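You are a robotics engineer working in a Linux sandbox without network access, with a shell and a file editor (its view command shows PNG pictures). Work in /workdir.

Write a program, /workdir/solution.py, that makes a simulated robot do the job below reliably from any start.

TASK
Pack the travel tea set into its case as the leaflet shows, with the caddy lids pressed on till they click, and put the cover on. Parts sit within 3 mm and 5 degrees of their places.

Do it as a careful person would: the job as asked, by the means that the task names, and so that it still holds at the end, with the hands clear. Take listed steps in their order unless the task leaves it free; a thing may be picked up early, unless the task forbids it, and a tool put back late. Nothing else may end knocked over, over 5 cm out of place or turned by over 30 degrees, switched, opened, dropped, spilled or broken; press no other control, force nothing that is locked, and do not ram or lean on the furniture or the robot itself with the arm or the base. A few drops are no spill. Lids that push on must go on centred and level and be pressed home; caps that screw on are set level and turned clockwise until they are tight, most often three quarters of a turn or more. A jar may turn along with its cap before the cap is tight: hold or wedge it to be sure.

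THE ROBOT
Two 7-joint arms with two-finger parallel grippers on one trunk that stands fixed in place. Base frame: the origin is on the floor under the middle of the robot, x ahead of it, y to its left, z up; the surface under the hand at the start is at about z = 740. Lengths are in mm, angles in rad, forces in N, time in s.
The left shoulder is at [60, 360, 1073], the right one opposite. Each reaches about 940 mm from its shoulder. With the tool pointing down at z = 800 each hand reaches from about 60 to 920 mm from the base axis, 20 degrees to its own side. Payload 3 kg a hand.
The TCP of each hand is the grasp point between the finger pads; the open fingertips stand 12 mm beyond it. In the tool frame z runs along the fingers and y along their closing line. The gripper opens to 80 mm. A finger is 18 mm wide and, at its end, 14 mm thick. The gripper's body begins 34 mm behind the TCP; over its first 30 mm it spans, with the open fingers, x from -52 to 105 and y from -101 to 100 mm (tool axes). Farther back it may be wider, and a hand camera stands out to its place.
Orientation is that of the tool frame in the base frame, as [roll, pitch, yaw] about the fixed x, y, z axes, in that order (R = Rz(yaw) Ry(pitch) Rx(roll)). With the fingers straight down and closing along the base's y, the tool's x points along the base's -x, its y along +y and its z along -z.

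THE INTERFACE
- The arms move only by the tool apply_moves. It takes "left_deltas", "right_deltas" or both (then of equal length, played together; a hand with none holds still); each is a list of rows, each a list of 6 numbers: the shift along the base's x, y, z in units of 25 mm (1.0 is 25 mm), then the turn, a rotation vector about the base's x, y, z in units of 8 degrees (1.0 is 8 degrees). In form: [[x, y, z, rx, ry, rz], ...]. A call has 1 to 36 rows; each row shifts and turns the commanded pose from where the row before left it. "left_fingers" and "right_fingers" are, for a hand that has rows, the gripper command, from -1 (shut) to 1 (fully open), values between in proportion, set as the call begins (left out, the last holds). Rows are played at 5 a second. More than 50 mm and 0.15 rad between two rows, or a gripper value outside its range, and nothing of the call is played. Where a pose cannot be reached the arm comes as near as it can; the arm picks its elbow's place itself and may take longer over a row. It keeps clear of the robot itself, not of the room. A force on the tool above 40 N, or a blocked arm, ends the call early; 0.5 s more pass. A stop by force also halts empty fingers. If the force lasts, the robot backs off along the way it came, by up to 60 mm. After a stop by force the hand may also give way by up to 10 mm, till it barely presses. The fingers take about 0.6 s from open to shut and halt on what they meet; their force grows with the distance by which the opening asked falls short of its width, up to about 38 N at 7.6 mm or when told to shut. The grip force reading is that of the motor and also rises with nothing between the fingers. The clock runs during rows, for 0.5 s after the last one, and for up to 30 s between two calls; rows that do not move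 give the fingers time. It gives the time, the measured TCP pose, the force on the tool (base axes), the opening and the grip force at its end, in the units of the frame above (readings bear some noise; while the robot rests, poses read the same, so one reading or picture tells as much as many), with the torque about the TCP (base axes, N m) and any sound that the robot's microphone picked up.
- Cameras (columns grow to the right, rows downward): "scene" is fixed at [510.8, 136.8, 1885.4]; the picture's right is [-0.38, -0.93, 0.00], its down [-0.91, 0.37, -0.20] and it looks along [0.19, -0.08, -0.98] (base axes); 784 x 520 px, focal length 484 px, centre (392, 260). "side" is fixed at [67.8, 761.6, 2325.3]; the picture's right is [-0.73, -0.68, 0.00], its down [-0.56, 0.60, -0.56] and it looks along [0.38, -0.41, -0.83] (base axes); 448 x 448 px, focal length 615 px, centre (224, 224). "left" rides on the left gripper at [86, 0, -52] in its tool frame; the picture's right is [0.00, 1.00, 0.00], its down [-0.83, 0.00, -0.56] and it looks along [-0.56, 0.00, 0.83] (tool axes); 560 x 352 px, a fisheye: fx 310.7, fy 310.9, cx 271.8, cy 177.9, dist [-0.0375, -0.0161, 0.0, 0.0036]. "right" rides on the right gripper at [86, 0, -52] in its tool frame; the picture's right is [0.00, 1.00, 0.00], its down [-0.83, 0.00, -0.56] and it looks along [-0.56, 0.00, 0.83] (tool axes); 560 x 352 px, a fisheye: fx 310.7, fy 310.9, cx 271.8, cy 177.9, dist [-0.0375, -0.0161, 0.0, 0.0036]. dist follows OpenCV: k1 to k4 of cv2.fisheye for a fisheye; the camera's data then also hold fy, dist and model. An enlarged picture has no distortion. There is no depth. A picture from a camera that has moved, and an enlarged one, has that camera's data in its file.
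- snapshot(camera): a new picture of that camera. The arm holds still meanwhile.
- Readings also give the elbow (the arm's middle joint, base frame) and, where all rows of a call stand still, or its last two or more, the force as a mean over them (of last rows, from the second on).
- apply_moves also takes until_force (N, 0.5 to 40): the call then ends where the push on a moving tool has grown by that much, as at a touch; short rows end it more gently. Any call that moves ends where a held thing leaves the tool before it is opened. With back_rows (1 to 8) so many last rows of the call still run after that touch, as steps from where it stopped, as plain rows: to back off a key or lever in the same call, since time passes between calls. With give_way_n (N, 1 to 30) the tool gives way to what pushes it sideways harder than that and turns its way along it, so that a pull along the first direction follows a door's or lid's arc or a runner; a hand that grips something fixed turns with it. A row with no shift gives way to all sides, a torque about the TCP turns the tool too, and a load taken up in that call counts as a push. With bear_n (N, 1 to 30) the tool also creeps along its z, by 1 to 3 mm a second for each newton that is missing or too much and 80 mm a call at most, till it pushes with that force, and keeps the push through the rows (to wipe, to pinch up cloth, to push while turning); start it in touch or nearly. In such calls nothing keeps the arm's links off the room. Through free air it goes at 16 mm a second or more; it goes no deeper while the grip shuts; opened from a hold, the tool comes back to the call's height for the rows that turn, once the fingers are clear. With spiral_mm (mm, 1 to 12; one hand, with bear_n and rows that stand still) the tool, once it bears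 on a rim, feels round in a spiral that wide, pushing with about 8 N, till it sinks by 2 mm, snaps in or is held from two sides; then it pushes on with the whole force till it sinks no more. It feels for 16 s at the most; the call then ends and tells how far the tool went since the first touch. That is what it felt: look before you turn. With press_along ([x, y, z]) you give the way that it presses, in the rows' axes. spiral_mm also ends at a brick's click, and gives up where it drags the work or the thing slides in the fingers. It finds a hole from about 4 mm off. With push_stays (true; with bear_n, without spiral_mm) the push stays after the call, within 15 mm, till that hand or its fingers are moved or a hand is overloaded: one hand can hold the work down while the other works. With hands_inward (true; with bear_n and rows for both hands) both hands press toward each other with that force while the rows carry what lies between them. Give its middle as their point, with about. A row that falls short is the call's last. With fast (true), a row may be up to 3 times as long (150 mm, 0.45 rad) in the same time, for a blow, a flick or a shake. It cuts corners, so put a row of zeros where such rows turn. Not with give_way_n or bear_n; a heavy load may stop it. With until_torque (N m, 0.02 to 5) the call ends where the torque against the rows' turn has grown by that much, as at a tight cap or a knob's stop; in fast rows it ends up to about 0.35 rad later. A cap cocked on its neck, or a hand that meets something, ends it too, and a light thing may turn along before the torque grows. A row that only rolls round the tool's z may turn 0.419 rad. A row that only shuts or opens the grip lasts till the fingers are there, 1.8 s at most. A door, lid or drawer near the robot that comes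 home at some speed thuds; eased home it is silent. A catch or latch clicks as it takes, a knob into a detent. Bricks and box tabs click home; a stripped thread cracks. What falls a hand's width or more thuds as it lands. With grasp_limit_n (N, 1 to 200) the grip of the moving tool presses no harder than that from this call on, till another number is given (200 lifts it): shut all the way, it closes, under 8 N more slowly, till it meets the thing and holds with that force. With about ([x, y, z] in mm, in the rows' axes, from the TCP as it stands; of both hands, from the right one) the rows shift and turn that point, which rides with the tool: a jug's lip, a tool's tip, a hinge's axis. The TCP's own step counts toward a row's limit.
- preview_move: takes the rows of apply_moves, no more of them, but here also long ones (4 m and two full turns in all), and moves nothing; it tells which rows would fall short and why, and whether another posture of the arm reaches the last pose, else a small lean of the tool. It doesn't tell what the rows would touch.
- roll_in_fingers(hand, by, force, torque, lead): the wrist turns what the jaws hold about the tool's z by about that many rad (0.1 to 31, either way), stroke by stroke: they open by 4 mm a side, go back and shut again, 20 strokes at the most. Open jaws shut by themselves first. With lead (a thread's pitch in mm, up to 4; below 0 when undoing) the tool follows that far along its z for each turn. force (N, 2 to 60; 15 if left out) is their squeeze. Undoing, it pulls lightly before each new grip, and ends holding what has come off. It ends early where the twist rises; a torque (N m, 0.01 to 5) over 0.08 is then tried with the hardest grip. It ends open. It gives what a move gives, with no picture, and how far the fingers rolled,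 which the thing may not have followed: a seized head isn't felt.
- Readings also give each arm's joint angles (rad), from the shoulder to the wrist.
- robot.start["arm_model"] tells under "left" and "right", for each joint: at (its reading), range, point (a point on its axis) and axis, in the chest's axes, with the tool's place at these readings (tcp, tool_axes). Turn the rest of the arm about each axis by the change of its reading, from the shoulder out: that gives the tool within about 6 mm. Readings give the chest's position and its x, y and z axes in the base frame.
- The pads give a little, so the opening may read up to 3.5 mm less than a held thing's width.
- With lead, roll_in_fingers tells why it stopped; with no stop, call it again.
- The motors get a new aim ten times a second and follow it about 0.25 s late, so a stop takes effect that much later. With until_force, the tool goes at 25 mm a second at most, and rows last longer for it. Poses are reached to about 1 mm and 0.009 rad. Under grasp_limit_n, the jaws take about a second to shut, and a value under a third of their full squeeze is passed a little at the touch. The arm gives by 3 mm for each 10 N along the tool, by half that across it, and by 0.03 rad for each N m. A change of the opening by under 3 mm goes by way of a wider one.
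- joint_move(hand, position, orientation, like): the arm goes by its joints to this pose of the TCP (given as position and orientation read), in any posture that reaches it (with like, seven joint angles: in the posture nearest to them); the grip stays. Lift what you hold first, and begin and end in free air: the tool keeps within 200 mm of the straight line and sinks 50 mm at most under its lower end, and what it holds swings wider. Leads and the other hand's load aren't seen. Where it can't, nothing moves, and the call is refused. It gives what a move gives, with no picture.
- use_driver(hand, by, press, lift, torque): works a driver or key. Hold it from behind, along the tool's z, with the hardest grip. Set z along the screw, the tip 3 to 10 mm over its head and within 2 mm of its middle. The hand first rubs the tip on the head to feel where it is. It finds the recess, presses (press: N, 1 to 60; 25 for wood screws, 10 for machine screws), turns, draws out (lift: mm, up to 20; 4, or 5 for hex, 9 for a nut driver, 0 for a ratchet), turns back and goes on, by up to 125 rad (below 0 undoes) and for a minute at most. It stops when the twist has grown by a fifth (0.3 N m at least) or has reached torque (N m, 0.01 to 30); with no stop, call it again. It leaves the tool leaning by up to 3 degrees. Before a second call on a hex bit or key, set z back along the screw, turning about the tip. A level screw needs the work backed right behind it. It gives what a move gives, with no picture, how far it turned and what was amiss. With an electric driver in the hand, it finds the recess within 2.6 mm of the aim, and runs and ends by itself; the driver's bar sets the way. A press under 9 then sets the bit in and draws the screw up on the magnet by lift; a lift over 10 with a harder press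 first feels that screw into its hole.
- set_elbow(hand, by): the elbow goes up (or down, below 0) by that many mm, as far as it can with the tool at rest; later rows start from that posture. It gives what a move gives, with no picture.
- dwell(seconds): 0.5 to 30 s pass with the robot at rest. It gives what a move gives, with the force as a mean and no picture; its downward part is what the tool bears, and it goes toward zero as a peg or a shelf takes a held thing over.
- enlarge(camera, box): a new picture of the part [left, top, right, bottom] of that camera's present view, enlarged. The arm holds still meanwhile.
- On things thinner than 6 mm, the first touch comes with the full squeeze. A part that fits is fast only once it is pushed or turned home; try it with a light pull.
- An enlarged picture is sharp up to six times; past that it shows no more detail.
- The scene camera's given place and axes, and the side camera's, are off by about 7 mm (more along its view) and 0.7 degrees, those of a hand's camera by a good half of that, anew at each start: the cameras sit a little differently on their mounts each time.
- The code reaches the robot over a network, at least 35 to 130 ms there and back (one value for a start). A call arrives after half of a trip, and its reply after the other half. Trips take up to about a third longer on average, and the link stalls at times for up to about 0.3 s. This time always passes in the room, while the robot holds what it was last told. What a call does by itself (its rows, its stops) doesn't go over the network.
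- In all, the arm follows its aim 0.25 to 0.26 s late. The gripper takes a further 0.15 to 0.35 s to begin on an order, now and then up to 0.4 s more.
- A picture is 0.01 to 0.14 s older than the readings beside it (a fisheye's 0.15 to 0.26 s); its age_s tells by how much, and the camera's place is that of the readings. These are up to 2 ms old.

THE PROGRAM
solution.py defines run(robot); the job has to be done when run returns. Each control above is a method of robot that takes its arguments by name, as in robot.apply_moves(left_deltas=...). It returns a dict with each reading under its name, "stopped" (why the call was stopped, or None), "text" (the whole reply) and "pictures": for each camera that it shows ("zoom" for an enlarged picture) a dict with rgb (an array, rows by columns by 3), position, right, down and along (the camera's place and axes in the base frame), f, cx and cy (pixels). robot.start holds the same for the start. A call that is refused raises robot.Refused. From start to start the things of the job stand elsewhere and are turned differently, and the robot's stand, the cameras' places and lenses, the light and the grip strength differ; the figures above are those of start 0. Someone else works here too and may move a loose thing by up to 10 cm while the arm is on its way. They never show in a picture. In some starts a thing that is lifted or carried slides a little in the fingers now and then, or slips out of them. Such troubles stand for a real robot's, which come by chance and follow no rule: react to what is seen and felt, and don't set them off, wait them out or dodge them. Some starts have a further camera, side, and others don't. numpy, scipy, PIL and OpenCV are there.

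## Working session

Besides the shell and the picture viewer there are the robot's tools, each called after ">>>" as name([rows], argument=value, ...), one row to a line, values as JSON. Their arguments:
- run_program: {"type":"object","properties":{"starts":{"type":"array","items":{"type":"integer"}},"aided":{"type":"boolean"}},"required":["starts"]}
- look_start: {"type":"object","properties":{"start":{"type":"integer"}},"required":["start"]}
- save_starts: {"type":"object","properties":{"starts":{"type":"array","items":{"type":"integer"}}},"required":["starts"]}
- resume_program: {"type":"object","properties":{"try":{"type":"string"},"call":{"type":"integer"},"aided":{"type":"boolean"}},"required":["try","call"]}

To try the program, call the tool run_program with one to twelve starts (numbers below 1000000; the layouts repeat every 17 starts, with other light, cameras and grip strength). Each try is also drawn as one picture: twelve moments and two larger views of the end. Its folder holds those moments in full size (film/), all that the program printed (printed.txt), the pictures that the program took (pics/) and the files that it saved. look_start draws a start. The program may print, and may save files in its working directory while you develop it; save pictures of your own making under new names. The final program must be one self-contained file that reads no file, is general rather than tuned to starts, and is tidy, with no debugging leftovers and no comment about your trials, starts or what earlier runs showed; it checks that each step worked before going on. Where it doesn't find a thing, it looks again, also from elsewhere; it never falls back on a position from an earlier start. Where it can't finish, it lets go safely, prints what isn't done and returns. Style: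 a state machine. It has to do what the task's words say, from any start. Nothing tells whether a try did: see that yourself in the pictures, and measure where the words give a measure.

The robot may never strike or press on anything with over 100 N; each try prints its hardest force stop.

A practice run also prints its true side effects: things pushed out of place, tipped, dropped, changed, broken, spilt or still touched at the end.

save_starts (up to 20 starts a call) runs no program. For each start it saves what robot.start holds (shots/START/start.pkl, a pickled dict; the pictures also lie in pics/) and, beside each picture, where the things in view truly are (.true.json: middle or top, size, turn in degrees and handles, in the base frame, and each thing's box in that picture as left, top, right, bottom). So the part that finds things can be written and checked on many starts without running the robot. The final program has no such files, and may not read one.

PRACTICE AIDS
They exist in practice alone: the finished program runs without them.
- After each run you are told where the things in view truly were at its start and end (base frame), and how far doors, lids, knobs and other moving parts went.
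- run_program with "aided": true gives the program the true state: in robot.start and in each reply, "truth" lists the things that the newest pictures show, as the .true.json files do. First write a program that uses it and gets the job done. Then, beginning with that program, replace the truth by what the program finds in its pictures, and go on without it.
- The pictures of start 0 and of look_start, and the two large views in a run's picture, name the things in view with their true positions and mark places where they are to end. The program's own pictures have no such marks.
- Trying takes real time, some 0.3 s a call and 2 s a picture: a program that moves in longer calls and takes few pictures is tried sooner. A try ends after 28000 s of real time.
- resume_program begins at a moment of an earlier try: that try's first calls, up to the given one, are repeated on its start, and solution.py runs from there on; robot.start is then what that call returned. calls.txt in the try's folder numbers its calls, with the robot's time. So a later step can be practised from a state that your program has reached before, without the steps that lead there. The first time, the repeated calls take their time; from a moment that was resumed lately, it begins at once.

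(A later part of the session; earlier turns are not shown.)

```bash
cd /workdir && cat src/b_vision.py
```

```text
# ---------------------------------------------------------------- pictures

def sample(image, pixels):
    """Bilinear values of an image at an array of pixels."""
    flat = pixels.reshape(-1, 2).astype(np.float32)
    grid = np.pad(flat, ((0, -len(flat) % 1000 or 1000), (0, 0))).reshape(-1, 1000, 2)
    values = cv2.remap(image, grid, None, cv2.INTER_LINEAR, borderMode=cv2.BORDER_REPLICATE)
    return values.reshape(-1, *image.shape[2:])[:len(flat)].reshape(*pixels.shape[:-1], *image.shape[2:])


class Lens:
    """A camera's place and projection, with the correction (shift, turn) of its mount."""

    def __init__(self, data, mount):
        self.data = data
        u, _, vt = np.linalg.svd(np.array([data["right"], data["down"], data["along"]]))
        self.given_axes = u @ vt
        self.centre = np.array([data["cx"], data["cy"]]) - 0.5
        self.size = np.array(data["rgb"].shape[1::-1])
        self.remount(mount)

    def remount(self, mount):
        self.mount, self.axes = mount, rot(mount[3:]) @ self.given_axes
        self.eye = self.data["position"] + mount[:3] @ self.given_axes

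    def project(self, points):
        local = (points - self.eye) @ self.axes.T
        if self.data.get("model") != "fisheye":
            return self.centre + self.data["f"] * local[..., :2] / np.maximum(local[..., 2:], 1.0)
        angle = np.arctan2(norm(local[..., :2]), local[..., 2])
        bent = angle * (1 + sum(k * angle ** (2 * i + 2) for i, k in enumerate(self.data["dist"])))
        return self.centre + unit(local[..., :2]) * bent[..., None] * (self.data["f"], self.data["fy"])

    def pixels_per_mm(self, point):
        return self.data["f"] / max((point - self.eye) @ self.axes[2], 20.0)

    def covers(self, pixels, border=3):
        return ((pixels > border) & (pixels < self.size - 1 - border)).all(-1)


class View(Lens):
    """An undistorted picture. blockers are things of the robot that hide parts of it."""
    FAINT = 7.0     # an edge of this many grey levels counts half

    def __init__(self, data, mount, blockers=()):
        super().__init__(data, mount)
        self.blockers, self.image = list(blockers), data["rgb"]

    @cached_property
    def smooth(self):
        return cv2.GaussianBlur(self.image.astype(np.float32), (0, 0), 0.7)

    def window(self, pixels, margin):
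        """The part of the picture that holds the pixels, and its first corner."""
        low = np.clip(pixels.reshape(-1, 2).min(0) - margin, 0, self.size - 2).astype(int)
        high = np.clip(pixels.reshape(-1, 2).max(0) + margin, low + 2, self.size).astype(int)
        return self.image[low[1]:high[1], low[0]:high[0]], low

    def part(self, points):
        """The view cut down to the points."""
        image, (left, top) = self.window(self.project(points), 4)
        data = dict(self.data, rgb=image.copy(), cx=self.data["cx"] - left, cy=self.data["cy"] - top)
        return View(data, self.mount, self.blockers)

    def edges_at(self, pixels, blur):
        """The edge field at an array of pixels."""
        image, corner = self.window(pixels, 4 * blur + 6)
        return sample(edge_field(image, blur), pixels - corner)

    def painted(self, pixels, radius):
        """A mask of the picture that is set within the radius of the pixels."""
        mask = np.ones(self.image.shape[:2], np.uint8)
        mask[tuple(np.rint(pixels[self.covers(pixels, 0)]).astype(int).T[::-1])] = 0
        return cv2.distanceTransform(mask, cv2.DIST_L2, 3) <= radius

    def on_plane(self, pixels, z):
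        rays = np.concatenate([(pixels - self.centre) / self.data["f"], np.ones_like(pixels[..., :1])], -1) @ self.axes
        return self.eye + rays * ((z - self.eye[2]) / np.minimum(rays[..., 2:], -1e-3))

    def visible(self, points, owner, others):
        """Which points of the owner lie in the picture with nothing in front of them."""
        seen = self.covers(self.project(points))
        sight = unit(self.eye - points)
        for thing in [owner, *others, *self.blockers]:
            size = np.hypot(thing.kind.radius, thing.kind.height / 2) + 2
            ahead = ((thing.middle - points) * sight).sum(1)
            near = seen & (ahead > -size) & (norm(thing.middle - points - ahead[:, None] * sight) < size)
            if near.any():
                steps = np.maximum(ahead[near, None] + np.linspace(-size, size, 48), 1.0)
                steps = np.minimum(steps, norm(self.eye - points[near])[:, None])
                depth = thing.distance(points[near, None] + steps[..., None] * sight[near, None]).min(1)
                seen[near] = depth > (-0.3 if thing is owner else 0.7)
        return seen

    def outline(self, thing, others):
        """The thing's visible edges: points in its own frame, their pixels and their normals."""
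        points, tangents = thing.kind.edges(carry(inverse(thing.pose), self.eye))
        keep = self.visible(carry(thing.pose, points), thing, others)
        points, tangents = points[keep], tangents[keep]
        pixels = self.project(carry(thing.pose, points))
        run = unit(self.project(carry(thing.pose, points + 0.2 * tangents)) - pixels)
        return points, pixels, run[:, ::-1] * (-1, 1)

    def nearest_edges(self, pixels, normals, reach):
        """For each pixel, the way along its normal to the best edge within reach, and that edge's contrast."""
        ticks = np.arange(-round(2 * reach) - 3, round(2 * reach) + 4) / 2
        colours = sample(self.smooth, pixels[:, None] + ticks[:, None] * normals[:, None])
        contrast = norm(colours[:, 4:] - colours[:, :-4])
        before, here, after, ticks = contrast[:, :-2], contrast[:, 1:-1], contrast[:, 2:], ticks[3:-3]
        merit = np.sqrt(here) * ((here >= before) & (here > after)) / (1 + (ticks / reach) ** 2)
        best = np.arange(len(pixels)), merit.argmax(1)
        bend = np.minimum(before[best] - 2 * here[best] + after[best], -1e-6)
        way = ticks[best[1]] + np.clip(0.25 * (before[best] - after[best]) / bend, -0.25, 0.25)
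        return way, here[best] * (merit[best] > 0)


def edge_field(image, blur):
    """Per pixel, the doubled direction of the colour gradient; its length nears 1 on a clear edge."""
    blur = max(0.8, round(blur * 2) / 2)
    field = np.zeros((*image.shape[:2], 2), np.float32)
    strength = np.full(image.shape[:2], 3 * (2 * View.FAINT) ** 2, np.float32)
    for channel in range(3):
        smooth = cv2.GaussianBlur(image[..., channel].astype(np.float32), (0, 0), blur)
        gx, gy = (cv2.Sobel(smooth, cv2.CV_32F, i, 1 - i, scale=blur / 3.2) for i in (1, 0))
        field[..., 0] += gx * gx - gy * gy
        field[..., 1] += 2 * gx * gy
        strength += gx * gx + gy * gy
    field /= strength[..., None]
    return field


def doubled(normals):
    return np.stack([normals[..., 0] ** 2 - normals[..., 1] ** 2, 2 * normals[..., 0] * normals[..., 1]], -1)


# ---------------------------------------------------------------- fitting models to pictures

def slide(thing, view, others, reach, cell, axes=np.eye(3)[:2]):
    """Shifts the thing over a grid along two axes to where its edges agree best. Returns the agreement."""
    points, pixels, normals = view.outline(thing, others)
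    thing.match, thing.edges_seen = 0.0, len(points)
    if len(points) < 12:
        return 0.0
    world = carry(thing.pose, points)
    ticks = np.arange(-reach, reach + cell / 2, cell)
    shifts = np.stack(np.meshgrid(ticks, ticks), -1).reshape(-1, 2)
    slopes = np.stack([view.project(world + axis) - pixels for axis in axes])
    edges = view.edges_at(pixels + np.tensordot(shifts, slopes, 1), 0.6 * cell * view.pixels_per_mm(thing.middle))
    agreement = np.einsum("ijk,jk", edges, doubled(normals)) / len(points)
    thing.pose, thing.match = shifted(thing.pose, shifts[agreement.argmax()] @ axes), agreement.max()
    return thing.match


def likeliest(trials):
    """The trial with the most edges found, less a price for those missed."""
    price = 0.55 * max(trial.match for trial in trials)
    return max(trials, key=lambda trial: trial.edges_seen * (trial.match - price))


def swivel(thing, view, others, turns, reach, cell):
    """Like slide, trying each of the turns about the thing's axis as well."""
    trials = [Thing(thing.kind, thing.pose @ upright(0, 0, 0, turn)) for turn in turns]
    for trial in trials:
        slide(trial, view, others, reach, cell)
    thing.pose = likeliest(trials).pose


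STANDING = np.array([20, 20, 0.001, 1e-5, 1e-5, 0.3])
FREE = np.array([20, 20, 20, 0.3, 0.3, 0.3])
ASIDE = np.array([20, 0.12, 0.05, 1e-4, 0.002, 1e-4])
SUNK = np.array([0.08, 0.12, 20, 1e-4, 0.002, 1e-4])
SPUN = np.array([0.1, 0.1, 0.001, 1e-5, 1e-5, 0.3])


def fit(thing, views, others, slack=STANDING, reaches=(2.0, 1.2, 0.7, 0.5), axes=np.eye(3)):
    """Refines the thing's pose on the edges of the views and sets its match.

    slack is how far it may shift along and turn about the axes (columns) for the price of one misfit edge.
    """
    pivot = make_pose(UP * thing.kind.height / 2)
    start, step = thing.pose @ pivot, np.zeros(6)
    probes = np.diag([0.1, 0.1, 0.1, 0.002, 0.002, 0.002])

    def placed(change):
        return nudged(start, change) @ inverse(pivot)

    for reach in reaches:
        rows, misses, weights = [], [], []
        for view in views:
            scale = view.pixels_per_mm(thing.middle)
            points, pixels, normals = view.outline(thing, others)
            way, contrast = view.nearest_edges(pixels, normals, max(reach * scale, 1.5))
            slopes = [((view.project(carry(placed(step + p), points)) - pixels) * normals).sum(1) / p.sum()
                      for p in probes]
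            spread = max(0.25 * reach * scale, 0.45)
            rows.append(np.stack(slopes, 1) / spread)
            misses.append(way / spread)
            weights.append(contrast ** 2 / (contrast ** 2 + View.FAINT ** 2))
        rows, misses, weights = np.vstack(rows), np.concatenate(misses), np.concatenate(weights)
        thing.edges_seen = len(misses)
        if len(misses) < 12:
            thing.match = 0.0
            return 0.0
        stiffness = np.kron(np.eye(2), axes) / slack ** 2 @ np.kron(np.eye(2), axes.T)
        if not thing.kind.period:
            stiffness[3:, 3:] += 1e8 * np.outer(thing.pose[:3, 2], thing.pose[:3, 2])
        change = np.zeros(6)
        for _ in range(6):
            trust = weights / (1 + (misses - rows @ change) ** 2)
            change = np.linalg.solve(rows.T * trust @ rows + stiffness, rows.T * trust @ misses - stiffness @ step)
        step += change
        thing.pose = placed(step)
    thing.match = float(np.mean(weights * (abs(misses - rows @ change) < 2)))
    return thing.match


def fit_from(starts, kind, views, others, slack):
    """The best of the fits from several poses."""
    trials = [Thing(kind, pose) for pose in starts]
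    for trial in trials:
        fit(trial, views, others, slack)
    return likeliest(trials)


def fit_well(thing, views, others, slack=STANDING):
    """Like fit, but a thing whose edges are easily mixed up is jolted as long as that helps."""
    fit(thing, views, others, slack)
    jolts = [np.multiply(jolt, sign) for jolt in thing.kind.jolts for sign in (-1, 1) if slack is FREE or not jolt[2]]
    for _ in range(3 if jolts else 0):
        best = fit_from([thing.pose @ upright(*jolt) for jolt in jolts], thing.kind, views, others, slack)
        if best.match < thing.match + 0.02:
            break
        thing.pose, thing.match, thing.edges_seen = best.pose, best.match, best.edges_seen
    return thing.match


def fit_held(thing, view, others, closing):
    """Fits a thing between pads that close along the given line, and returns its match.

    It may sit off along the pads or have slid down between them, and the teapot may have spun. One view hardly
    tells how far away a thing is, so any other change must fit much better.
    """
    if thing.kind is TEAPOT:
        fit_well(thing, [view], others, SPUN)
    level = unit(np.cross(closing, UP))
    axes, trials = np.stack([level, closing, np.cross(level, closing)], 1), []
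    for spans, slack, price in (((8, 0.5), ASIDE, 0.0), ((0.5, 8), SUNK, 0.02), ((16, 16), FREE, 0.2)):
        near, far = Thing(thing.kind, thing.pose), Thing(thing.kind, thing.pose)
        slide(far, view, others, max(spans), max(spans) / 12, (axes[:, [0, 2]] * spans / max(spans)).T)
        for trial in (near, far):
            reaches = (3.0, 2.0, 1.2, 0.7, 0.5)[slack is not FREE:]
            trials.append((fit(trial, [view], others, slack, reaches, axes) - price, trial))
    best = max(trials, key=lambda pair: pair[0])[1]
    thing.pose, thing.match = best.pose, best.match
    return fit_well(thing, [view], others, SPUN) if thing.kind is TEAPOT else thing.match


def orient(thing, view, others, reach):
    """Finds a round thing, and the way that its spout or lip points."""
    if slide(thing, view, others, reach, 1.0) < 0.25:
        return
    slack, first = np.array([20, 20, 2, 1e-5, 1e-5, 0.3]), Thing(thing.kind, thing.pose)
    fit(first, [view], others, slack)
    swivel(first, view, others, np.arange(0, 360, 3) * DEG, 0, 1.2)
    second = Thing(thing.kind, first.pose)
    swivel(second, view, others, np.arange(168, 193, 3) * DEG, 0, 1.2)
    best = fit_from([first.pose, second.pose], thing.kind, [view], others, slack)
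    thing.pose = make_pose(thing.position, best.pose[:3, :3])


def sighting(case, view):
    """The case as one view shows it, however far off the camera's mount is."""
    trials = [Thing(CASE, shifted(case.pose, depth * view.axes[2])) for depth in (-9, 0, 9)]
    for trial in trials:
        swivel(trial, view, [], np.arange(-4.5, 4.6, 1.5) * DEG, 48, 3.0)
        fit(trial, [view], [], FREE, (5, 3, 2, 1.2, 0.8, 0.8))
    return max(trials, key=lambda trial: trial.match)


def calibrate(views, case, case_slack):
    """Refines the case's pose and returns the correction of a camera's mount; None if the views do not agree."""
    slack, guess = np.r_[5, 5, 5, np.full(3, 0.5 * DEG), case_slack], np.zeros(12)
    sightings = [sighting(case, view) for view in views]

    def misses(x):
        pose, found = nudged(case.pose, x[6:] * slack[6:]), []
        for view, points, pixels, normals in marks:
            view.remount(x[:6] * slack[:6])
            found.append(((view.project(carry(pose, points)) - pixels) * normals).sum(1))
        return found

    for reach in (1.5, 4.0, 2.0, 1.5):
        marks, counts = [], []
        for view, seen in zip(views, sightings):
            points, pixels, normals = view.outline(seen, [])
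            way, contrast = view.nearest_edges(pixels, normals, reach)
            good = (contrast > 2 * View.FAINT) & (abs(way) < 0.7 * reach)
            marks.append((view, points[good], (pixels + way[:, None] * normals)[good], normals[good]))
            counts.append(len(points) + 1)
        guess = least_squares(lambda x: np.concatenate([*misses(x), 0.7 * x]), guess, loss="soft_l1").x
        shares = [(abs(left) < 1).sum() / count for left, count in zip(misses(guess), counts)]
        sightings = [Thing(CASE, nudged(case.pose, guess[6:] * slack[6:]))] * len(views)
    if min(shares) < 0.55 or norm(guess[:6]) > 7:
        return None
    case.pose = sightings[0].pose
    return guess[:6] * slack[:6]
```

```bash
cd /workdir && cat src/e_plan.py; cat dev/wrap.py dev/lib.py dev/st.py tmp/ed.py
```

```text
# ---------------------------------------------------------------- planning grasps

class Relief:
    """The heights of things over the table, widened by a choice of margins."""

    def __init__(self, things, table):
        self.low = WORKSPACE[0] - 100
        self.heights = np.full(np.rint(np.ptp(WORKSPACE, axis=0) + 200).astype(int), table, np.float32)
        for thing in things:
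            points = carry(thing.pose, thing.kind.fine_skin)
            cells = np.clip((points[:, :2] - self.low + 0.5).astype(int), 0, np.array(self.heights.shape) - 1)
            np.maximum.at(self.heights, tuple(cells.T), points[:, 2].astype(np.float32))
        self.widened = {}

    def rise(self, poses, points, margin):
        """For each pose, how far it must go up for its points to clear everything."""
        if margin not in self.widened:
            disc = norm(np.moveaxis(np.mgrid[-margin:margin + 1, -margin:margin + 1], 0, -1)) < margin + 0.5
            self.widened[margin] = cv2.dilate(self.heights, disc.astype(np.uint8))
        rows = (make_pose((*-self.low, 0)) @ poses).reshape(-1, 4, 4)[:, :3].swapaxes(0, 1).astype(np.float32)
        columns, rises = np.c_[points, np.ones(len(points))].T.astype(np.float32), np.zeros(rows.shape[1])
        for first in range(0, len(rises), 64):
            x, y, z = rows[:, first:first + 64] @ columns
            under = cv2.remap(self.widened[margin], y, x, cv2.INTER_NEAREST, borderMode=cv2.BORDER_REPLICATE)
            rises[first:first + 64] = (under - z).max(1)
        return rises.reshape(poses.shape[:-2])


BODY_POINTS = np.vstack([block.skin(14.0) for block in HAND_BODY])
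WRIST_POINTS = np.vstack([circle(0, 0, y, 55, 14.0)[0][:, [0, 2, 1]] for y in range(-90, 91, 15)])
MARGINS = {1: 6.0, 2: 3.5, 3: 2.2, 5: 1.0, 8: 0.3, 12: 0.0}      # room beside the fingers, and its cost


def finger_points(opening):
    return np.vstack([block.skin(4.6) for block in fingers(opening)])


def hand_points(opening):
    return np.vstack([finger_points(opening), BODY_POINTS])


class Manner(Enum):
    LIFT = auto()
    TUG = auto()            # pinched, it slides along the table
    HOOK = auto()           # it slides along the table with the fingers spread in its mouth
    DRAG = auto()           # it slides under the fingertips that press on it
    PUSH = auto()           # it slides or rolls ahead of the fingers


def styles(thing, manner):
    """Ways to take hold, as (height of the pads' middle, their offset from the axis, tilt, lean, cost)."""
    kind, grips = thing.kind, thing.kind.grips
    slants = [(tilt, 0) for tilt in (-26, -20, -14, -8, 0, 8, 14, 20, 26, 32, 38, 44)]
    if kind is COVER:
        slants = [(0, lean) for lean in range(-36, 37, 6)]
    elif thing.toppled:
        band = kind.skin[kind.skin[:, 1] > kind.skin[:, 1].max() - 0.3, 2]
        heights = [(height, 0) for height in np.linspace(band.min(), band.max(), 1 + int(np.ptp(band) / 9))]
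        heights += [(band.max() + 4, 2)] + [(band.min() - under, under / 2) for under in (4, 9, 10.5, 12)]
        return np.array([(height, offset, tilt * DEG, 0, cost + (abs(height - kind.height / 2) + abs(offset)) / 15)
                         for height, cost in heights for offset in ((0, -30, 30) if kind.across else (0,))
                         for tilt in range(-175, 180, 10)])
    elif manner is Manner.HOOK:
        radius, height = kind.mouth
        room = np.sqrt(radius ** 2 - 14.5 ** 2) - 8.5
        grips = [(height - 7, share * room, 2 + 2 * share) for share in (0, 0.5, 1)]
        slants = [(tilt, 0) for tilt in (8, 26, 32, 38, 44, 49)]
    return np.array([(tips + 9 * (np.cos(tilt) + abs(np.sin(tilt))), shift, tilt, lean, cost)
                     for tips, offset, cost in grips for tilt, lean in np.array(slants) * DEG
                     for shift in {offset, -offset}])


def grasps(kind, ways, yaws):
    """Tool poses in a thing's frame, by style and by turn about its axis."""
    tools = [make_pose((offset, 0, height), tool_axes(0.0, tilt, lean)) @ make_pose(-3 * UP)
             for height, offset, tilt, lean, _ in ways]
    return np.array([upright(*kind.hold) @ upright(0, 0, 0, yaw) for yaw in yaws]) @ np.array(tools)[:, None]


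def poses_of(positions, axes):
    """An array of poses from arrays of positions and of axes that broadcast together."""
    poses = np.tile(np.eye(4), (*np.broadcast_shapes(positions.shape[:-1], axes.shape[:-2]), 1, 1))
    poses[..., :3, :3], poses[..., :3, 3] = axes, positions
    return poses


@dataclass
class Plan:
    arm: Arm
    thing: Thing
    goal: np.ndarray        # the thing's pose at the end
    grasp: np.ndarray       # the tool's pose in the thing's frame
    opening: float          # of the fingers as they come down
    manner: Manner
    cost: float
    pick: np.ndarray = None     # the tool's pose when it took hold
    attempts: int = 0           # to seat the thing


def cheapest(plans):
    return min(filter(None, plans), key=lambda plan: plan.cost, default=None)


def least_cost(plans):
    return min((plan.cost for plan in plans), default=np.inf)


class Planner:
    """Chooses the arm and the grasp that take a thing from where it is to a goal."""

    def __init__(self, arms, thing, others, table, manner=Manner.LIFT):
        self.arms, self.thing, self.table, self.manner = arms, thing, table, manner
        self.relief, self.own_relief = Relief(others, table), Relief([thing], table - 100)
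        kind, ways = thing.kind, styles(thing, manner)
        width = np.ptp(kind.skin[:, 1]) if thing.toppled else kind.width
        self.opening = 0.0 if manner in (Manner.HOOK, Manner.PUSH) else width + kind.spread
        self.fingers = finger_points(self.opening)
        self.yaws = np.arange(0, 360, 180 if kind.across else 7.5) * DEG
        self.grasps, self.prices = grasps(kind, ways, self.yaws), ways[:, -1]
        self.usable = manner is Manner.HOOK or self.passes_thing(thing.pose @ self.grasps)
        self.picks = self.rate(thing.pose, True)

    def passes_thing(self, poses):
        """Whether the hand can come down to the tool poses without meeting the thing itself."""
        return self.own_relief.rise(poses, hand_points(self.opening + 4), 3) < -0.3

    def rate_tools(self, arm, poses, wanted):
        """The cost of each wanted pose of the tool, and the room beside the fingers there."""
        possible = wanted & (poses[..., 2, 2] < -0.39)
        for lift in (0, 60):
            possible[possible] = arm.reaches(make_pose(UP * lift) @ poses[possible])
        possible[possible] = self.relief.rise(poses[possible], BODY_POINTS, 10) < -4
        wrists = arm.wrist(poses[possible])[0]
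        wrists = poses_of(wrists, rot(np.outer(arm.bearing(wrists), UP)).reshape(-1, 3, 3))
        possible[possible] = self.relief.rise(wrists, WRIST_POINTS, 10) < -8
        room, cost = np.zeros(possible.shape), np.full(possible.shape, np.inf)
        for margin, price in MARGINS.items():
            possible[possible] = self.relief.rise(poses[possible], self.fingers, margin) < -1
            room[possible], cost[possible] = margin, price
        tools = poses[room > 0]
        spare, bend, turn = arm.posture(tools)
        strain = 4 * np.exp(-spare / 8) + np.exp((0.1 - bend) / 0.2) + ((turn + 0.6) / 2.2) ** 2
        slant = (np.arccos(np.minimum(-tools[:, 2, 2], 1)) / (31 * DEG)) ** 2
        cost[room > 0] += strain + slant + 40 * tools[:, 2, 1] ** 2 * (self.thing.kind is not COVER)
        return cost, room

    def rate(self, pose, wanted):
        """For each arm, the ratings of the wanted grasps on the thing at that pose."""
        return {arm: self.rate_tools(arm, pose @ self.grasps, wanted & self.usable) for arm in self.arms}

    def plan(self, arm, goal, grasp, room, cost):
        wider = np.clip(2 * room - 4, 0, 9) if self.manner in (Manner.LIFT, Manner.TUG) else 0
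        return Plan(arm, self.thing, goal, grasp, min(self.opening + wider, FULL_OPENING), self.manner, cost)

    def akin(self, ratings):
        """The grasps that hold the thing like one of those rated possible."""
        possible = np.any([np.isfinite(cost) for cost, _ in ratings.values()], 0)
        return possible if self.thing.kind.period == 2 * np.pi else possible.any(1, keepdims=True)

    def way_is_free(self, arm, start, goal, grasp, room=8):
        if self.manner is Manner.LIFT:
            return arm.reaches(arm.way(shifted(start @ grasp, UP * 60), shifted(goal @ grasp, UP * 60))[1], 0.0).all()
        path = arm.between(start @ grasp, goal @ grasp, np.linspace(0, 1, 16))
        skin = carry(inverse(path[0]), carry(start, self.thing.kind.skin) + UP * 4)
        margin = next((margin for margin in (8, 5, 2) if self.relief.rise(path[0], skin, margin) < 0), 0)
        return (arm.reaches(path).all() and self.relief.rise(path[1:], skin, margin).max() < 0
                and self.relief.rise(path, hand_points(self.opening), int(min(room, 8))).max() < -3)

    def link(self, start, picks, goal, places):
        """The cheapest plan from start to goal with the rated grasps, or None."""
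        kind, plans = self.thing.kind, []
        spins = self.yaws[:, None] - self.yaws
        allowed = np.abs(wrap(spins, kind.period)) < 0.01 if kind.period else np.ones(spins.shape, bool)
        for arm in self.arms:
            (pick, room), (place, _) = picks[arm], places[arm]
            rows = np.flatnonzero(np.isfinite(pick.min(1) + place.min(1)))
            first, last = (arm.posture(pose @ self.grasps[rows])[2] for pose in (start, goal))
            costs = self.prices[rows, None, None] + pick[rows, :, None] + place[rows, None]
            costs = np.where(allowed, costs + 0.4 * abs(first[:, :, None] - last[:, None]), np.inf)
            for row, i, j in zip(*np.unravel_index(np.argsort(costs, None)[:30], costs.shape)):
                grasp, end = self.grasps[rows[row], i], goal @ upright(0, 0, 0, spins[j, i])
                if np.isfinite(costs[row, i, j]) and self.way_is_free(arm, start, end, grasp):
                    plans.append(self.plan(arm, end, grasp, room[rows[row], i], costs[row, i, j]))
                    break
        return cheapest(plans)

    def direct(self, goal):
        return self.link(self.thing.pose, self.picks, goal, self.rate(goal, self.akin(self.picks)))

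    def by_way_of(self, spots, goal, later):
        """The first leg of a way to the goal on which the thing is put down at one of the spots, or None.

        later is the planner for the second leg.
        """
        places, ways = later.rate(goal, True), []
        if not (self.akin(self.picks).any() and later.akin(places).any()):
            return None
        for spot in islice((spot for spot in spots if self.relief.rise(spot, self.thing.kind.skin, 12) < 1), 600):
            first = self.direct(spot)
            second = first and later.link(spot, later.rate(spot, later.akin(places)), goal, places)
            if second:
                first.cost += second.cost
                ways.append(first)
                if len(ways) == 16:
                    break
        return cheapest(ways)

    def righting(self, places, penalties):
        """The move that does most to stand a fallen thing up: it is set on its edge at one of the places, and settles.

        Where the hand needs the room, it is let go a little over the table. If it will still lie then, its top shall
        point to the shoulder, for the next move.
        """
        kind, plans = self.thing.kind, []
        places, penalties = np.vstack([places, places + UP * 10]), np.r_[penalties, penalties + 5]
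        yaws, tilts = (grid.ravel() * DEG for grid in np.mgrid[0:360:30, -48:64:6])
        for arm, (pick, room) in self.picks.items():
            prices = self.prices + pick.min(1)
            for style in sorted(np.flatnonzero(prices < 14), key=prices.__getitem__):
                grasp = self.grasps[style, pick[style].argmin()]
                axes = tool_axes(yaws, tilts) @ grasp[:3, :3].T
                leans = np.arccos(np.clip(axes[:, 2, 2], -1, 1)) / DEG
                rests = kind.resting[np.minimum(leans + 12, 180).astype(int)]
                level = axes[:, :, 2] * (1, 1, 0)
                lowest = (axes[:, 2] @ kind.skin.T).min(1, keepdims=True)
                goals = poses_of(places[:, None] - level * kind.height / 2 - lowest * UP, axes)
                facing = unit(arm.shoulder - places) @ unit(level).T
                costs = prices[style] + rests / 5 + abs(leans - rests) / 20 + (rests > 0) * (14 - 4 * facing)
                costs += penalties[:, None]
                costs += self.rate_tools(arm, goals @ grasp, costs < least_cost(plans))[0]
                best = np.unravel_index(costs.argmin(), costs.shape)
                if costs[best] < least_cost(plans) and self.way_is_free(arm, self.thing.pose, goals[best], grasp):
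                    plans.append(self.plan(arm, goals[best], grasp, room[style, pick[style].argmin()], costs[best]))
        return cheapest(plans)

    def push(self, crowding):
        """The push with shut fingers that does most to lessen the crowding, a cost of where the thing's middle is."""
        thing, plans = self.thing, []
        gaps, yaws, tilts = (grid.ravel() for grid in np.mgrid[12:76:4, 0:360:20, -30:51:10])
        for way in heading(np.arange(0, 360, 15) * DEG):
            gains = {far: crowding(thing.middle) - crowding(thing.middle + far * way) for far in (35, 60, 85)}
            if max(gains.values()) < 0.3:
                continue
            tools = poses_of(thing.middle - np.outer(gaps, way), tool_axes(yaws * DEG, tilts * DEG))
            tools[:, 2, 3] += np.max([self.own_relief.rise(tools, hand_points(4.0), 3) + 0.5,
                                      self.relief.rise(tools, self.fingers, 3) + 5,
                                      self.relief.rise(tools, BODY_POINTS, 10) + 5], 0)
            through = poses_of(tools[:, :3, 3] + np.outer(gaps, way), tools[:, :3, :3])
            bite = self.own_relief.rise(through, self.fingers, 1)
            for arm in self.arms:
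                costs, room = self.rate_tools(arm, tools, bite > 7)
                costs += np.maximum(25 - bite, 0) / 2
                best = (costs + gaps / 8).argmin()
                for far, gain in gains.items():
                    goal, grasp = shifted(thing.pose, far * way), inverse(thing.pose) @ tools[best]
                    cost = costs[best] - 2 * gain if gain > 0.3 else np.inf
                    if cost < least_cost(plans) and self.way_is_free(arm, thing.pose, goal, grasp, room[best]):
                        plans.append(self.plan(arm, goal, grasp, room[best], cost))
        return cheapest(plans)


# ======================= DEV WRAPPER (not part of the final program)
import os, time as _time, pickle as _pickle, traceback as _tb, builtins as _bi
np.set_printoptions(precision=1, suppress=True, linewidth=200)
_log = open("log.txt", "w", buffering=1)
def _w(*a): _bi.print(*a, file=_log)
def print(*a): _w("##", *a)
_D = dict(n=0, truth=None, job=None, fits=0)
_call = Rig.call; _T0 = _time.time()
def _c(self, control, **k):
    if _time.time() - _T0 > _D.get("cap", 95) * 60: raise SystemError("DEV TIME CAP")
    r = _call(self, control, **k); _D["n"] += 1
    if r.get("truth"):
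        _D["truth"] = r["truth"]; _open_truth.write(repr((_D["n"], r["truth"])) + "\n")
        if k.get("camera") == "scene" and control == "snapshot":
            for x in r["truth"]:
                c = np.array(x.get("centre", x.get("top", (0, 0, 0))), float); old = _D.setdefault("seen", {}).setdefault(x["name"], [])
                if _D["n"] > 4 and old and min(norm(c - o) for o in old) > 5 and not (_D["job"] and _D["job"].case and overlaps(Thing(CUP, upright(*c)), [_D["job"].case]) and x["name"] != "tea case"): _w("  TRUTH new place", x["name"], c)
                old.append(c)
    if control not in ("enlarge", "snapshot"):
        for a in self.arms:
            if f"{a.name}_deltas" in k or k.get("hand") == a.name:
                rows = np.array(k.get(f"{a.name}_deltas", np.zeros((1, 6))))
                o = {x: v for x, v in k.items() if "deltas" not in x}
                snd = [l for l in r["text"].split("\n") if "sound" in l.lower() or "heard" in l.lower() or "micro" in l.lower()]
                _w(f"  c{_D['n']} t{r['t']:.1f} {a.name[0]} n{len(rows)} d{rows.sum(0)[:3]*25} -> {a.pose[:3,3]} ytl{a.split(a.pose)[3:]/DEG} F{np.array(a.reading('contact_force'))} w{a.width} g{a.reading('gripper_force')} j{np.round(a.reading('joint angles')[:3],1).tolist()}", o or "", (r["stopped"] or "").replace("stopped in ", "STOP ")[:70], snd or "")
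                if "spiral_mm" in k: print("spiral")
                extra = [l for l in r["text"].split("\n") if l.strip() and not l.startswith(("left", "right", "chest", "t:", "truth"))]
                if extra: _open_text.write(f"--- c{_D['n']} {a.reading('joint angles')}\n" + "\n".join(extra)[:900] + "\n")
                if extra and not r["stopped"] and not snd: _w("    TEXT", " | ".join(extra)[:200])
    for cam, data in r.get("pictures", {}).items(): data["call"] = _D["n"]
    return r
_open_truth = open("truth.txt", "w", buffering=1)
_open_text = open("texts.txt", "w", buffering=1)
Rig.call = _c
_refit = Job.refit
def _rf(self, thing, views, *a, **k):
    before = thing.pose.copy(); others = self.others(thing)
    state = dict(kind=thing.kind.name, pose=before, others=[(o.kind.name, o.pose.copy()) for o in others], args=a, kw=k,
                 views=[(dict(v.data, rgb=cv2.imencode(".png", v.data["rgb"])[1]), v.axes, v.eye, [(b.kind.solids[0].low, b.kind.solids[0].high, b.pose) for b in v.blockers]) for v in views])
    ok = _refit(self, thing, views, *a, **k); d = difference(thing.pose, before); _D["fits"] += 1
    state.update(ok=ok, after=thing.pose.copy()); tag = f"f{_D['fits']:03d}_{_D.get('state','')}_{thing.kind.name.replace(' ','_')}"
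    _pickle.dump(state, open(tag + ".pkl", "wb"))
    _w(f"  {tag} c{views[0].data.get('call')} ok={ok} m{thing.match:.2f} at{thing.position} yaw{yaw_of(thing.pose)/DEG:.2f} lean{lean_of(thing.pose)/DEG:.1f} moved{d[:3]} {d[3:]/DEG}")
    return ok
Job.refit = _rf
_fh = fit_held
def fit_held(thing, view, others, closing):
    before = thing.pose.copy(); v = view
    state = dict(kind=thing.kind.name, pose=before, others=[(o.kind.name, o.pose.copy()) for o in others], closing=closing, ok=True,
                 views=[(dict(v.data, rgb=cv2.imencode(".png", v.data["rgb"])[1]), v.axes, v.eye, [(b.kind.solids[0].low, b.kind.solids[0].high, b.pose) for b in v.blockers])])
    m = _fh(thing, view, others, closing); d = difference(thing.pose, before); _D["fits"] += 1
    state.update(after=thing.pose.copy()); tag = f"f{_D['fits']:03d}_carry_{thing.kind.name.replace(' ','_')}"
    _pickle.dump(state, open(tag + ".pkl", "wb"))
    _w(f"  {tag} c{v.data.get('call')} HELD m{m:.2f} at{thing.position} yaw{yaw_of(thing.pose)/DEG:.2f} lean{lean_of(thing.pose)/DEG:.1f} moved{d[:3]} {d[3:]/DEG}")
    if norm(d[:3]) > 2.5 or norm(d[3:]) > 2.5 * DEG or m < 0.55: print("held", tag, f"m{m:.2f}", d[:3], d[3:] / DEG)
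    return m
_ff = find_fallen
def find_fallen(kind, site, views, known, table, places):
    t0 = _time.process_time(); r = _ff(kind, site, views, known, table, places); tag = f"e{_D['n']:03d}_{kind.name.replace(' ','_')}"
    _pickle.dump(dict(kind=kind.name, site=site, table=table, places=places, others=[(o.kind.name, o.pose.copy()) for o in known], pose=r and r.pose.copy(), truth=_D["truth"],
        views=[(dict(v.data, rgb=cv2.imencode(".png", v.data["rgb"])[1]), v.axes, v.eye, [(b.kind.solids[0].low, b.kind.solids[0].high, b.pose) for b in v.blockers]) for v in views]), open(tag + ".pkl", "wb"))
    _w(f"  FOUND {tag} site{site} ->", r and f"{r.middle} lean{lean_of(r.pose)/DEG:.0f} m{r.match:.2f}", f"cpu{_time.process_time()-t0:.0f}"); return r
_fc = find_cover
def find_cover(search):
    r = _fc(search); _w("  FOUND cover", r and f"{r.middle} yaw{yaw_of(r.pose)/DEG:.1f} lean{lean_of(r.pose)/DEG:.1f} m{r.match:.2f}"); return r
def _dump(self, name):
    if self.case: _pickle.dump(dict(table=self.table, top=self.table_top, mounts=self.rig.mounts, case=self.case.pose, loose=[(t.kind.name, t.pose) for t in self.loose],
        packed=[s.thing.pose if s.thing else None for s in self.slots]), open(f"s{_D['n']:03d}_{name}.pkl", "wb"))
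_pan = Rig.panorama
def _pn(self, *a, **k):
    v = _pan(self, *a, **k); _pickle.dump((dict(v.data, rgb=cv2.imencode(".png", v.data["rgb"])[1]), self.mounts["scene"]), open(f"p{_D['n']:03d}.pkl", "wb")); return v
Rig.panorama = _pn
def _state(name):
    f = getattr(Job, name)
    def g(self):
        _D["state"] = name; _D["job"] = self; t = _time.process_time()
        _w(f"{name.upper()} {self.slot.name if self.slot else ''}")
        if name == "grasp" and _D["truth"] and not os.environ.get("NOSNAP"): self.rig.call("snapshot", camera="scene")
        if name == "survey" or name == "recover": _dump(self, name)
        r = f(self)
        if name == "choose" and self.plan and r is not State.FINISH:
            _w(f"  plan {self.plan.arm.name} {self.plan.thing.kind.name} at{self.plan.thing.position} to{self.plan.goal[:3,3]} lean{lean_of(self.plan.thing.pose)/DEG:.0f}>{lean_of(self.plan.goal)/DEG:.0f} cost{self.plan.cost:.1f} {self.plan.manner.name} grasp{self.plan.grasp[:3,3]} open{self.plan.opening} cpu{_time.process_time()-t:.1f}")
        if name == "calibrate": _w("  case", self.case.position.round(2).tolist(), yaw_of(self.case.pose)/DEG, {k: np.r_[v[:3], v[3:]/DEG].round(2).tolist() for k, v in self.rig.mounts.items()})
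        if name == "survey": _w("  " + "; ".join(f"{t.kind.name} {t.position} {yaw_of(t.pose)/DEG:.0f} m{t.match:.2f}" for t in self.loose))
        if name in ("verify", "inspect"): _dump(self, name)
        if name == "verify" and self.slot:
            m = inverse(self.case.pose @ upright(*self.slot.place)) @ self.plan.thing.pose
            print(self.slot.name, m[:3, 3], round(lean_of(m) / DEG, 1), round(yaw_of(m) / DEG, 1), f"m{self.plan.thing.match:.2f}", "" if self.slot.thing else "CORRECT")
        if name == "inspect": print("inspect", self.inspected, [f"{s.name[:9]} {self.misfit(s, s.thing):.2f}" for s in self.topmost()])
        if name == "locate": _w("  LOCATED missing", [k.name for k in self.missing()], "odd", [(t.kind.name, t.position, round(lean_of(t.pose)/DEG)) for t in self.loose if not self.stands_on_table(t)])
        return r
    setattr(Job, name, g)
for _s in State:
    if _s is not State.DONE: _state(_s.name.lower())
def run(robot):
    _pickle.dump({k: v for k, v in robot.start.items()}, open("start.pkl", "wb"))
    try: Job(robot).run()
    except Exception:
        _w(_tb.format_exc()); _bi.print(_tb.format_exc()[-700:])
# fit viewer: python dev/fv.py OUT COLS SIZE files...   (overlay of 'after' pose; red=before)
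import sys,pickle,os,glob,time
exec(''.join(open(f).read() for f in sorted(glob.glob('/workdir/src/*.py'))))
np.set_printoptions(precision=2,suppress=True,linewidth=170)
KINDS={k.name:k for k in list(globals().values()) if isinstance(k,Kind)}
def load(f):
    d=pickle.load(open(f,'rb')); views=[]
    for data,axes,eye,bl in d['views']:
        v=View(dict(data,rgb=cv2.imdecode(data['rgb'],1)),np.zeros(6),[Thing(Kind('f','b',[Block(a,b)]),p) for a,b,p in bl]); v.axes,v.eye=axes,eye; views.append(v)
    return d,views,[Thing(KINDS[n],p) for n,p in d['others']]
def draw(v,things,others,size,crop=True,label=''):
    im=v.data['rgb']; pp=np.vstack([v.project(t.skin()) for t,_ in things]); lo=np.clip(pp.min(0)-25,0,v.size-30) if crop else np.zeros(2); hi=np.clip(pp.max(0)+25,lo+20,v.size) if crop else v.size
    k=size/(hi-lo).max(); out=cv2.warpAffine(im,np.array([[k,0,-k*lo[0]],[0,k,-k*lo[1]]]),(size,size),flags=cv2.INTER_CUBIC)
    for t,c in things:
        for p in v.outline(t,others)[1]: cv2.circle(out,tuple(np.rint((p-lo)*k).astype(int)),1,c,-1)
    cv2.putText(out,label,(3,12),0,.4,(255,255,0)); return out
def grid(ims,cols,out):
    ims=ims+[ims[0]*0]*(-len(ims)%cols); cv2.imwrite(out,np.vstack([np.hstack(ims[i:i+cols]) for i in range(0,len(ims),cols)])[...,::-1])
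import ast
NAMES={'small teapot':TEAPOT,'tall infuser':INFUSER,'small teapot lid':TEAPOT_LID,'tea pitcher':PITCHER,'shallow strainer':STRAINER,'tasting cup':CUP,'red tea caddy':RED_CADDY,'blue tea caddy':BLUE_CADDY,'tea scoop':SCOOP,'case cover':COVER}
def pano(run,i=1):
    f=sorted(glob.glob(f'/workdir/runs/{run}/p[0-9]*.pkl'))[i]; data,mount=pickle.load(open(f,'rb'))
    s=pickle.load(open(sorted(glob.glob(f'/workdir/runs/{run}/s*_survey.pkl'))[0],'rb'))
    return View(dict(data,rgb=cv2.imdecode(data['rgb'],1)),mount),s
# job from a state pickle
exec(open('/workdir/dev/lib.py').read())
def state(run,name):
    class R: start=pickle.load(open(f'/workdir/runs/{run}/start.pkl','rb')); Refused=ValueError
    job=Job(R); s=pickle.load(open(f'/workdir/runs/{run}/{name}','rb'))
    job.table, job.table_top = s["table"], s["top"]; job.rig.mounts.update(s["mounts"]); job.case = Thing(CASE, s["case"])
    job.loose = [Thing(KINDS[n], p) for n, p in s["loose"]]
    for sl, p in zip(job.slots, s["packed"]): sl.thing = None if p is None else Thing(sl.kind, p)
    return job
def sub(f,*pairs):
    p=f'/workdir/src/{f}.py'; s=open(p).read()
    for a,b in zip(pairs[::2],pairs[1::2]):
        assert s.count(a)==1,(f,s.count(a),a)
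        s=s.replace(a,b)
    open(p,'w').write(s)
```

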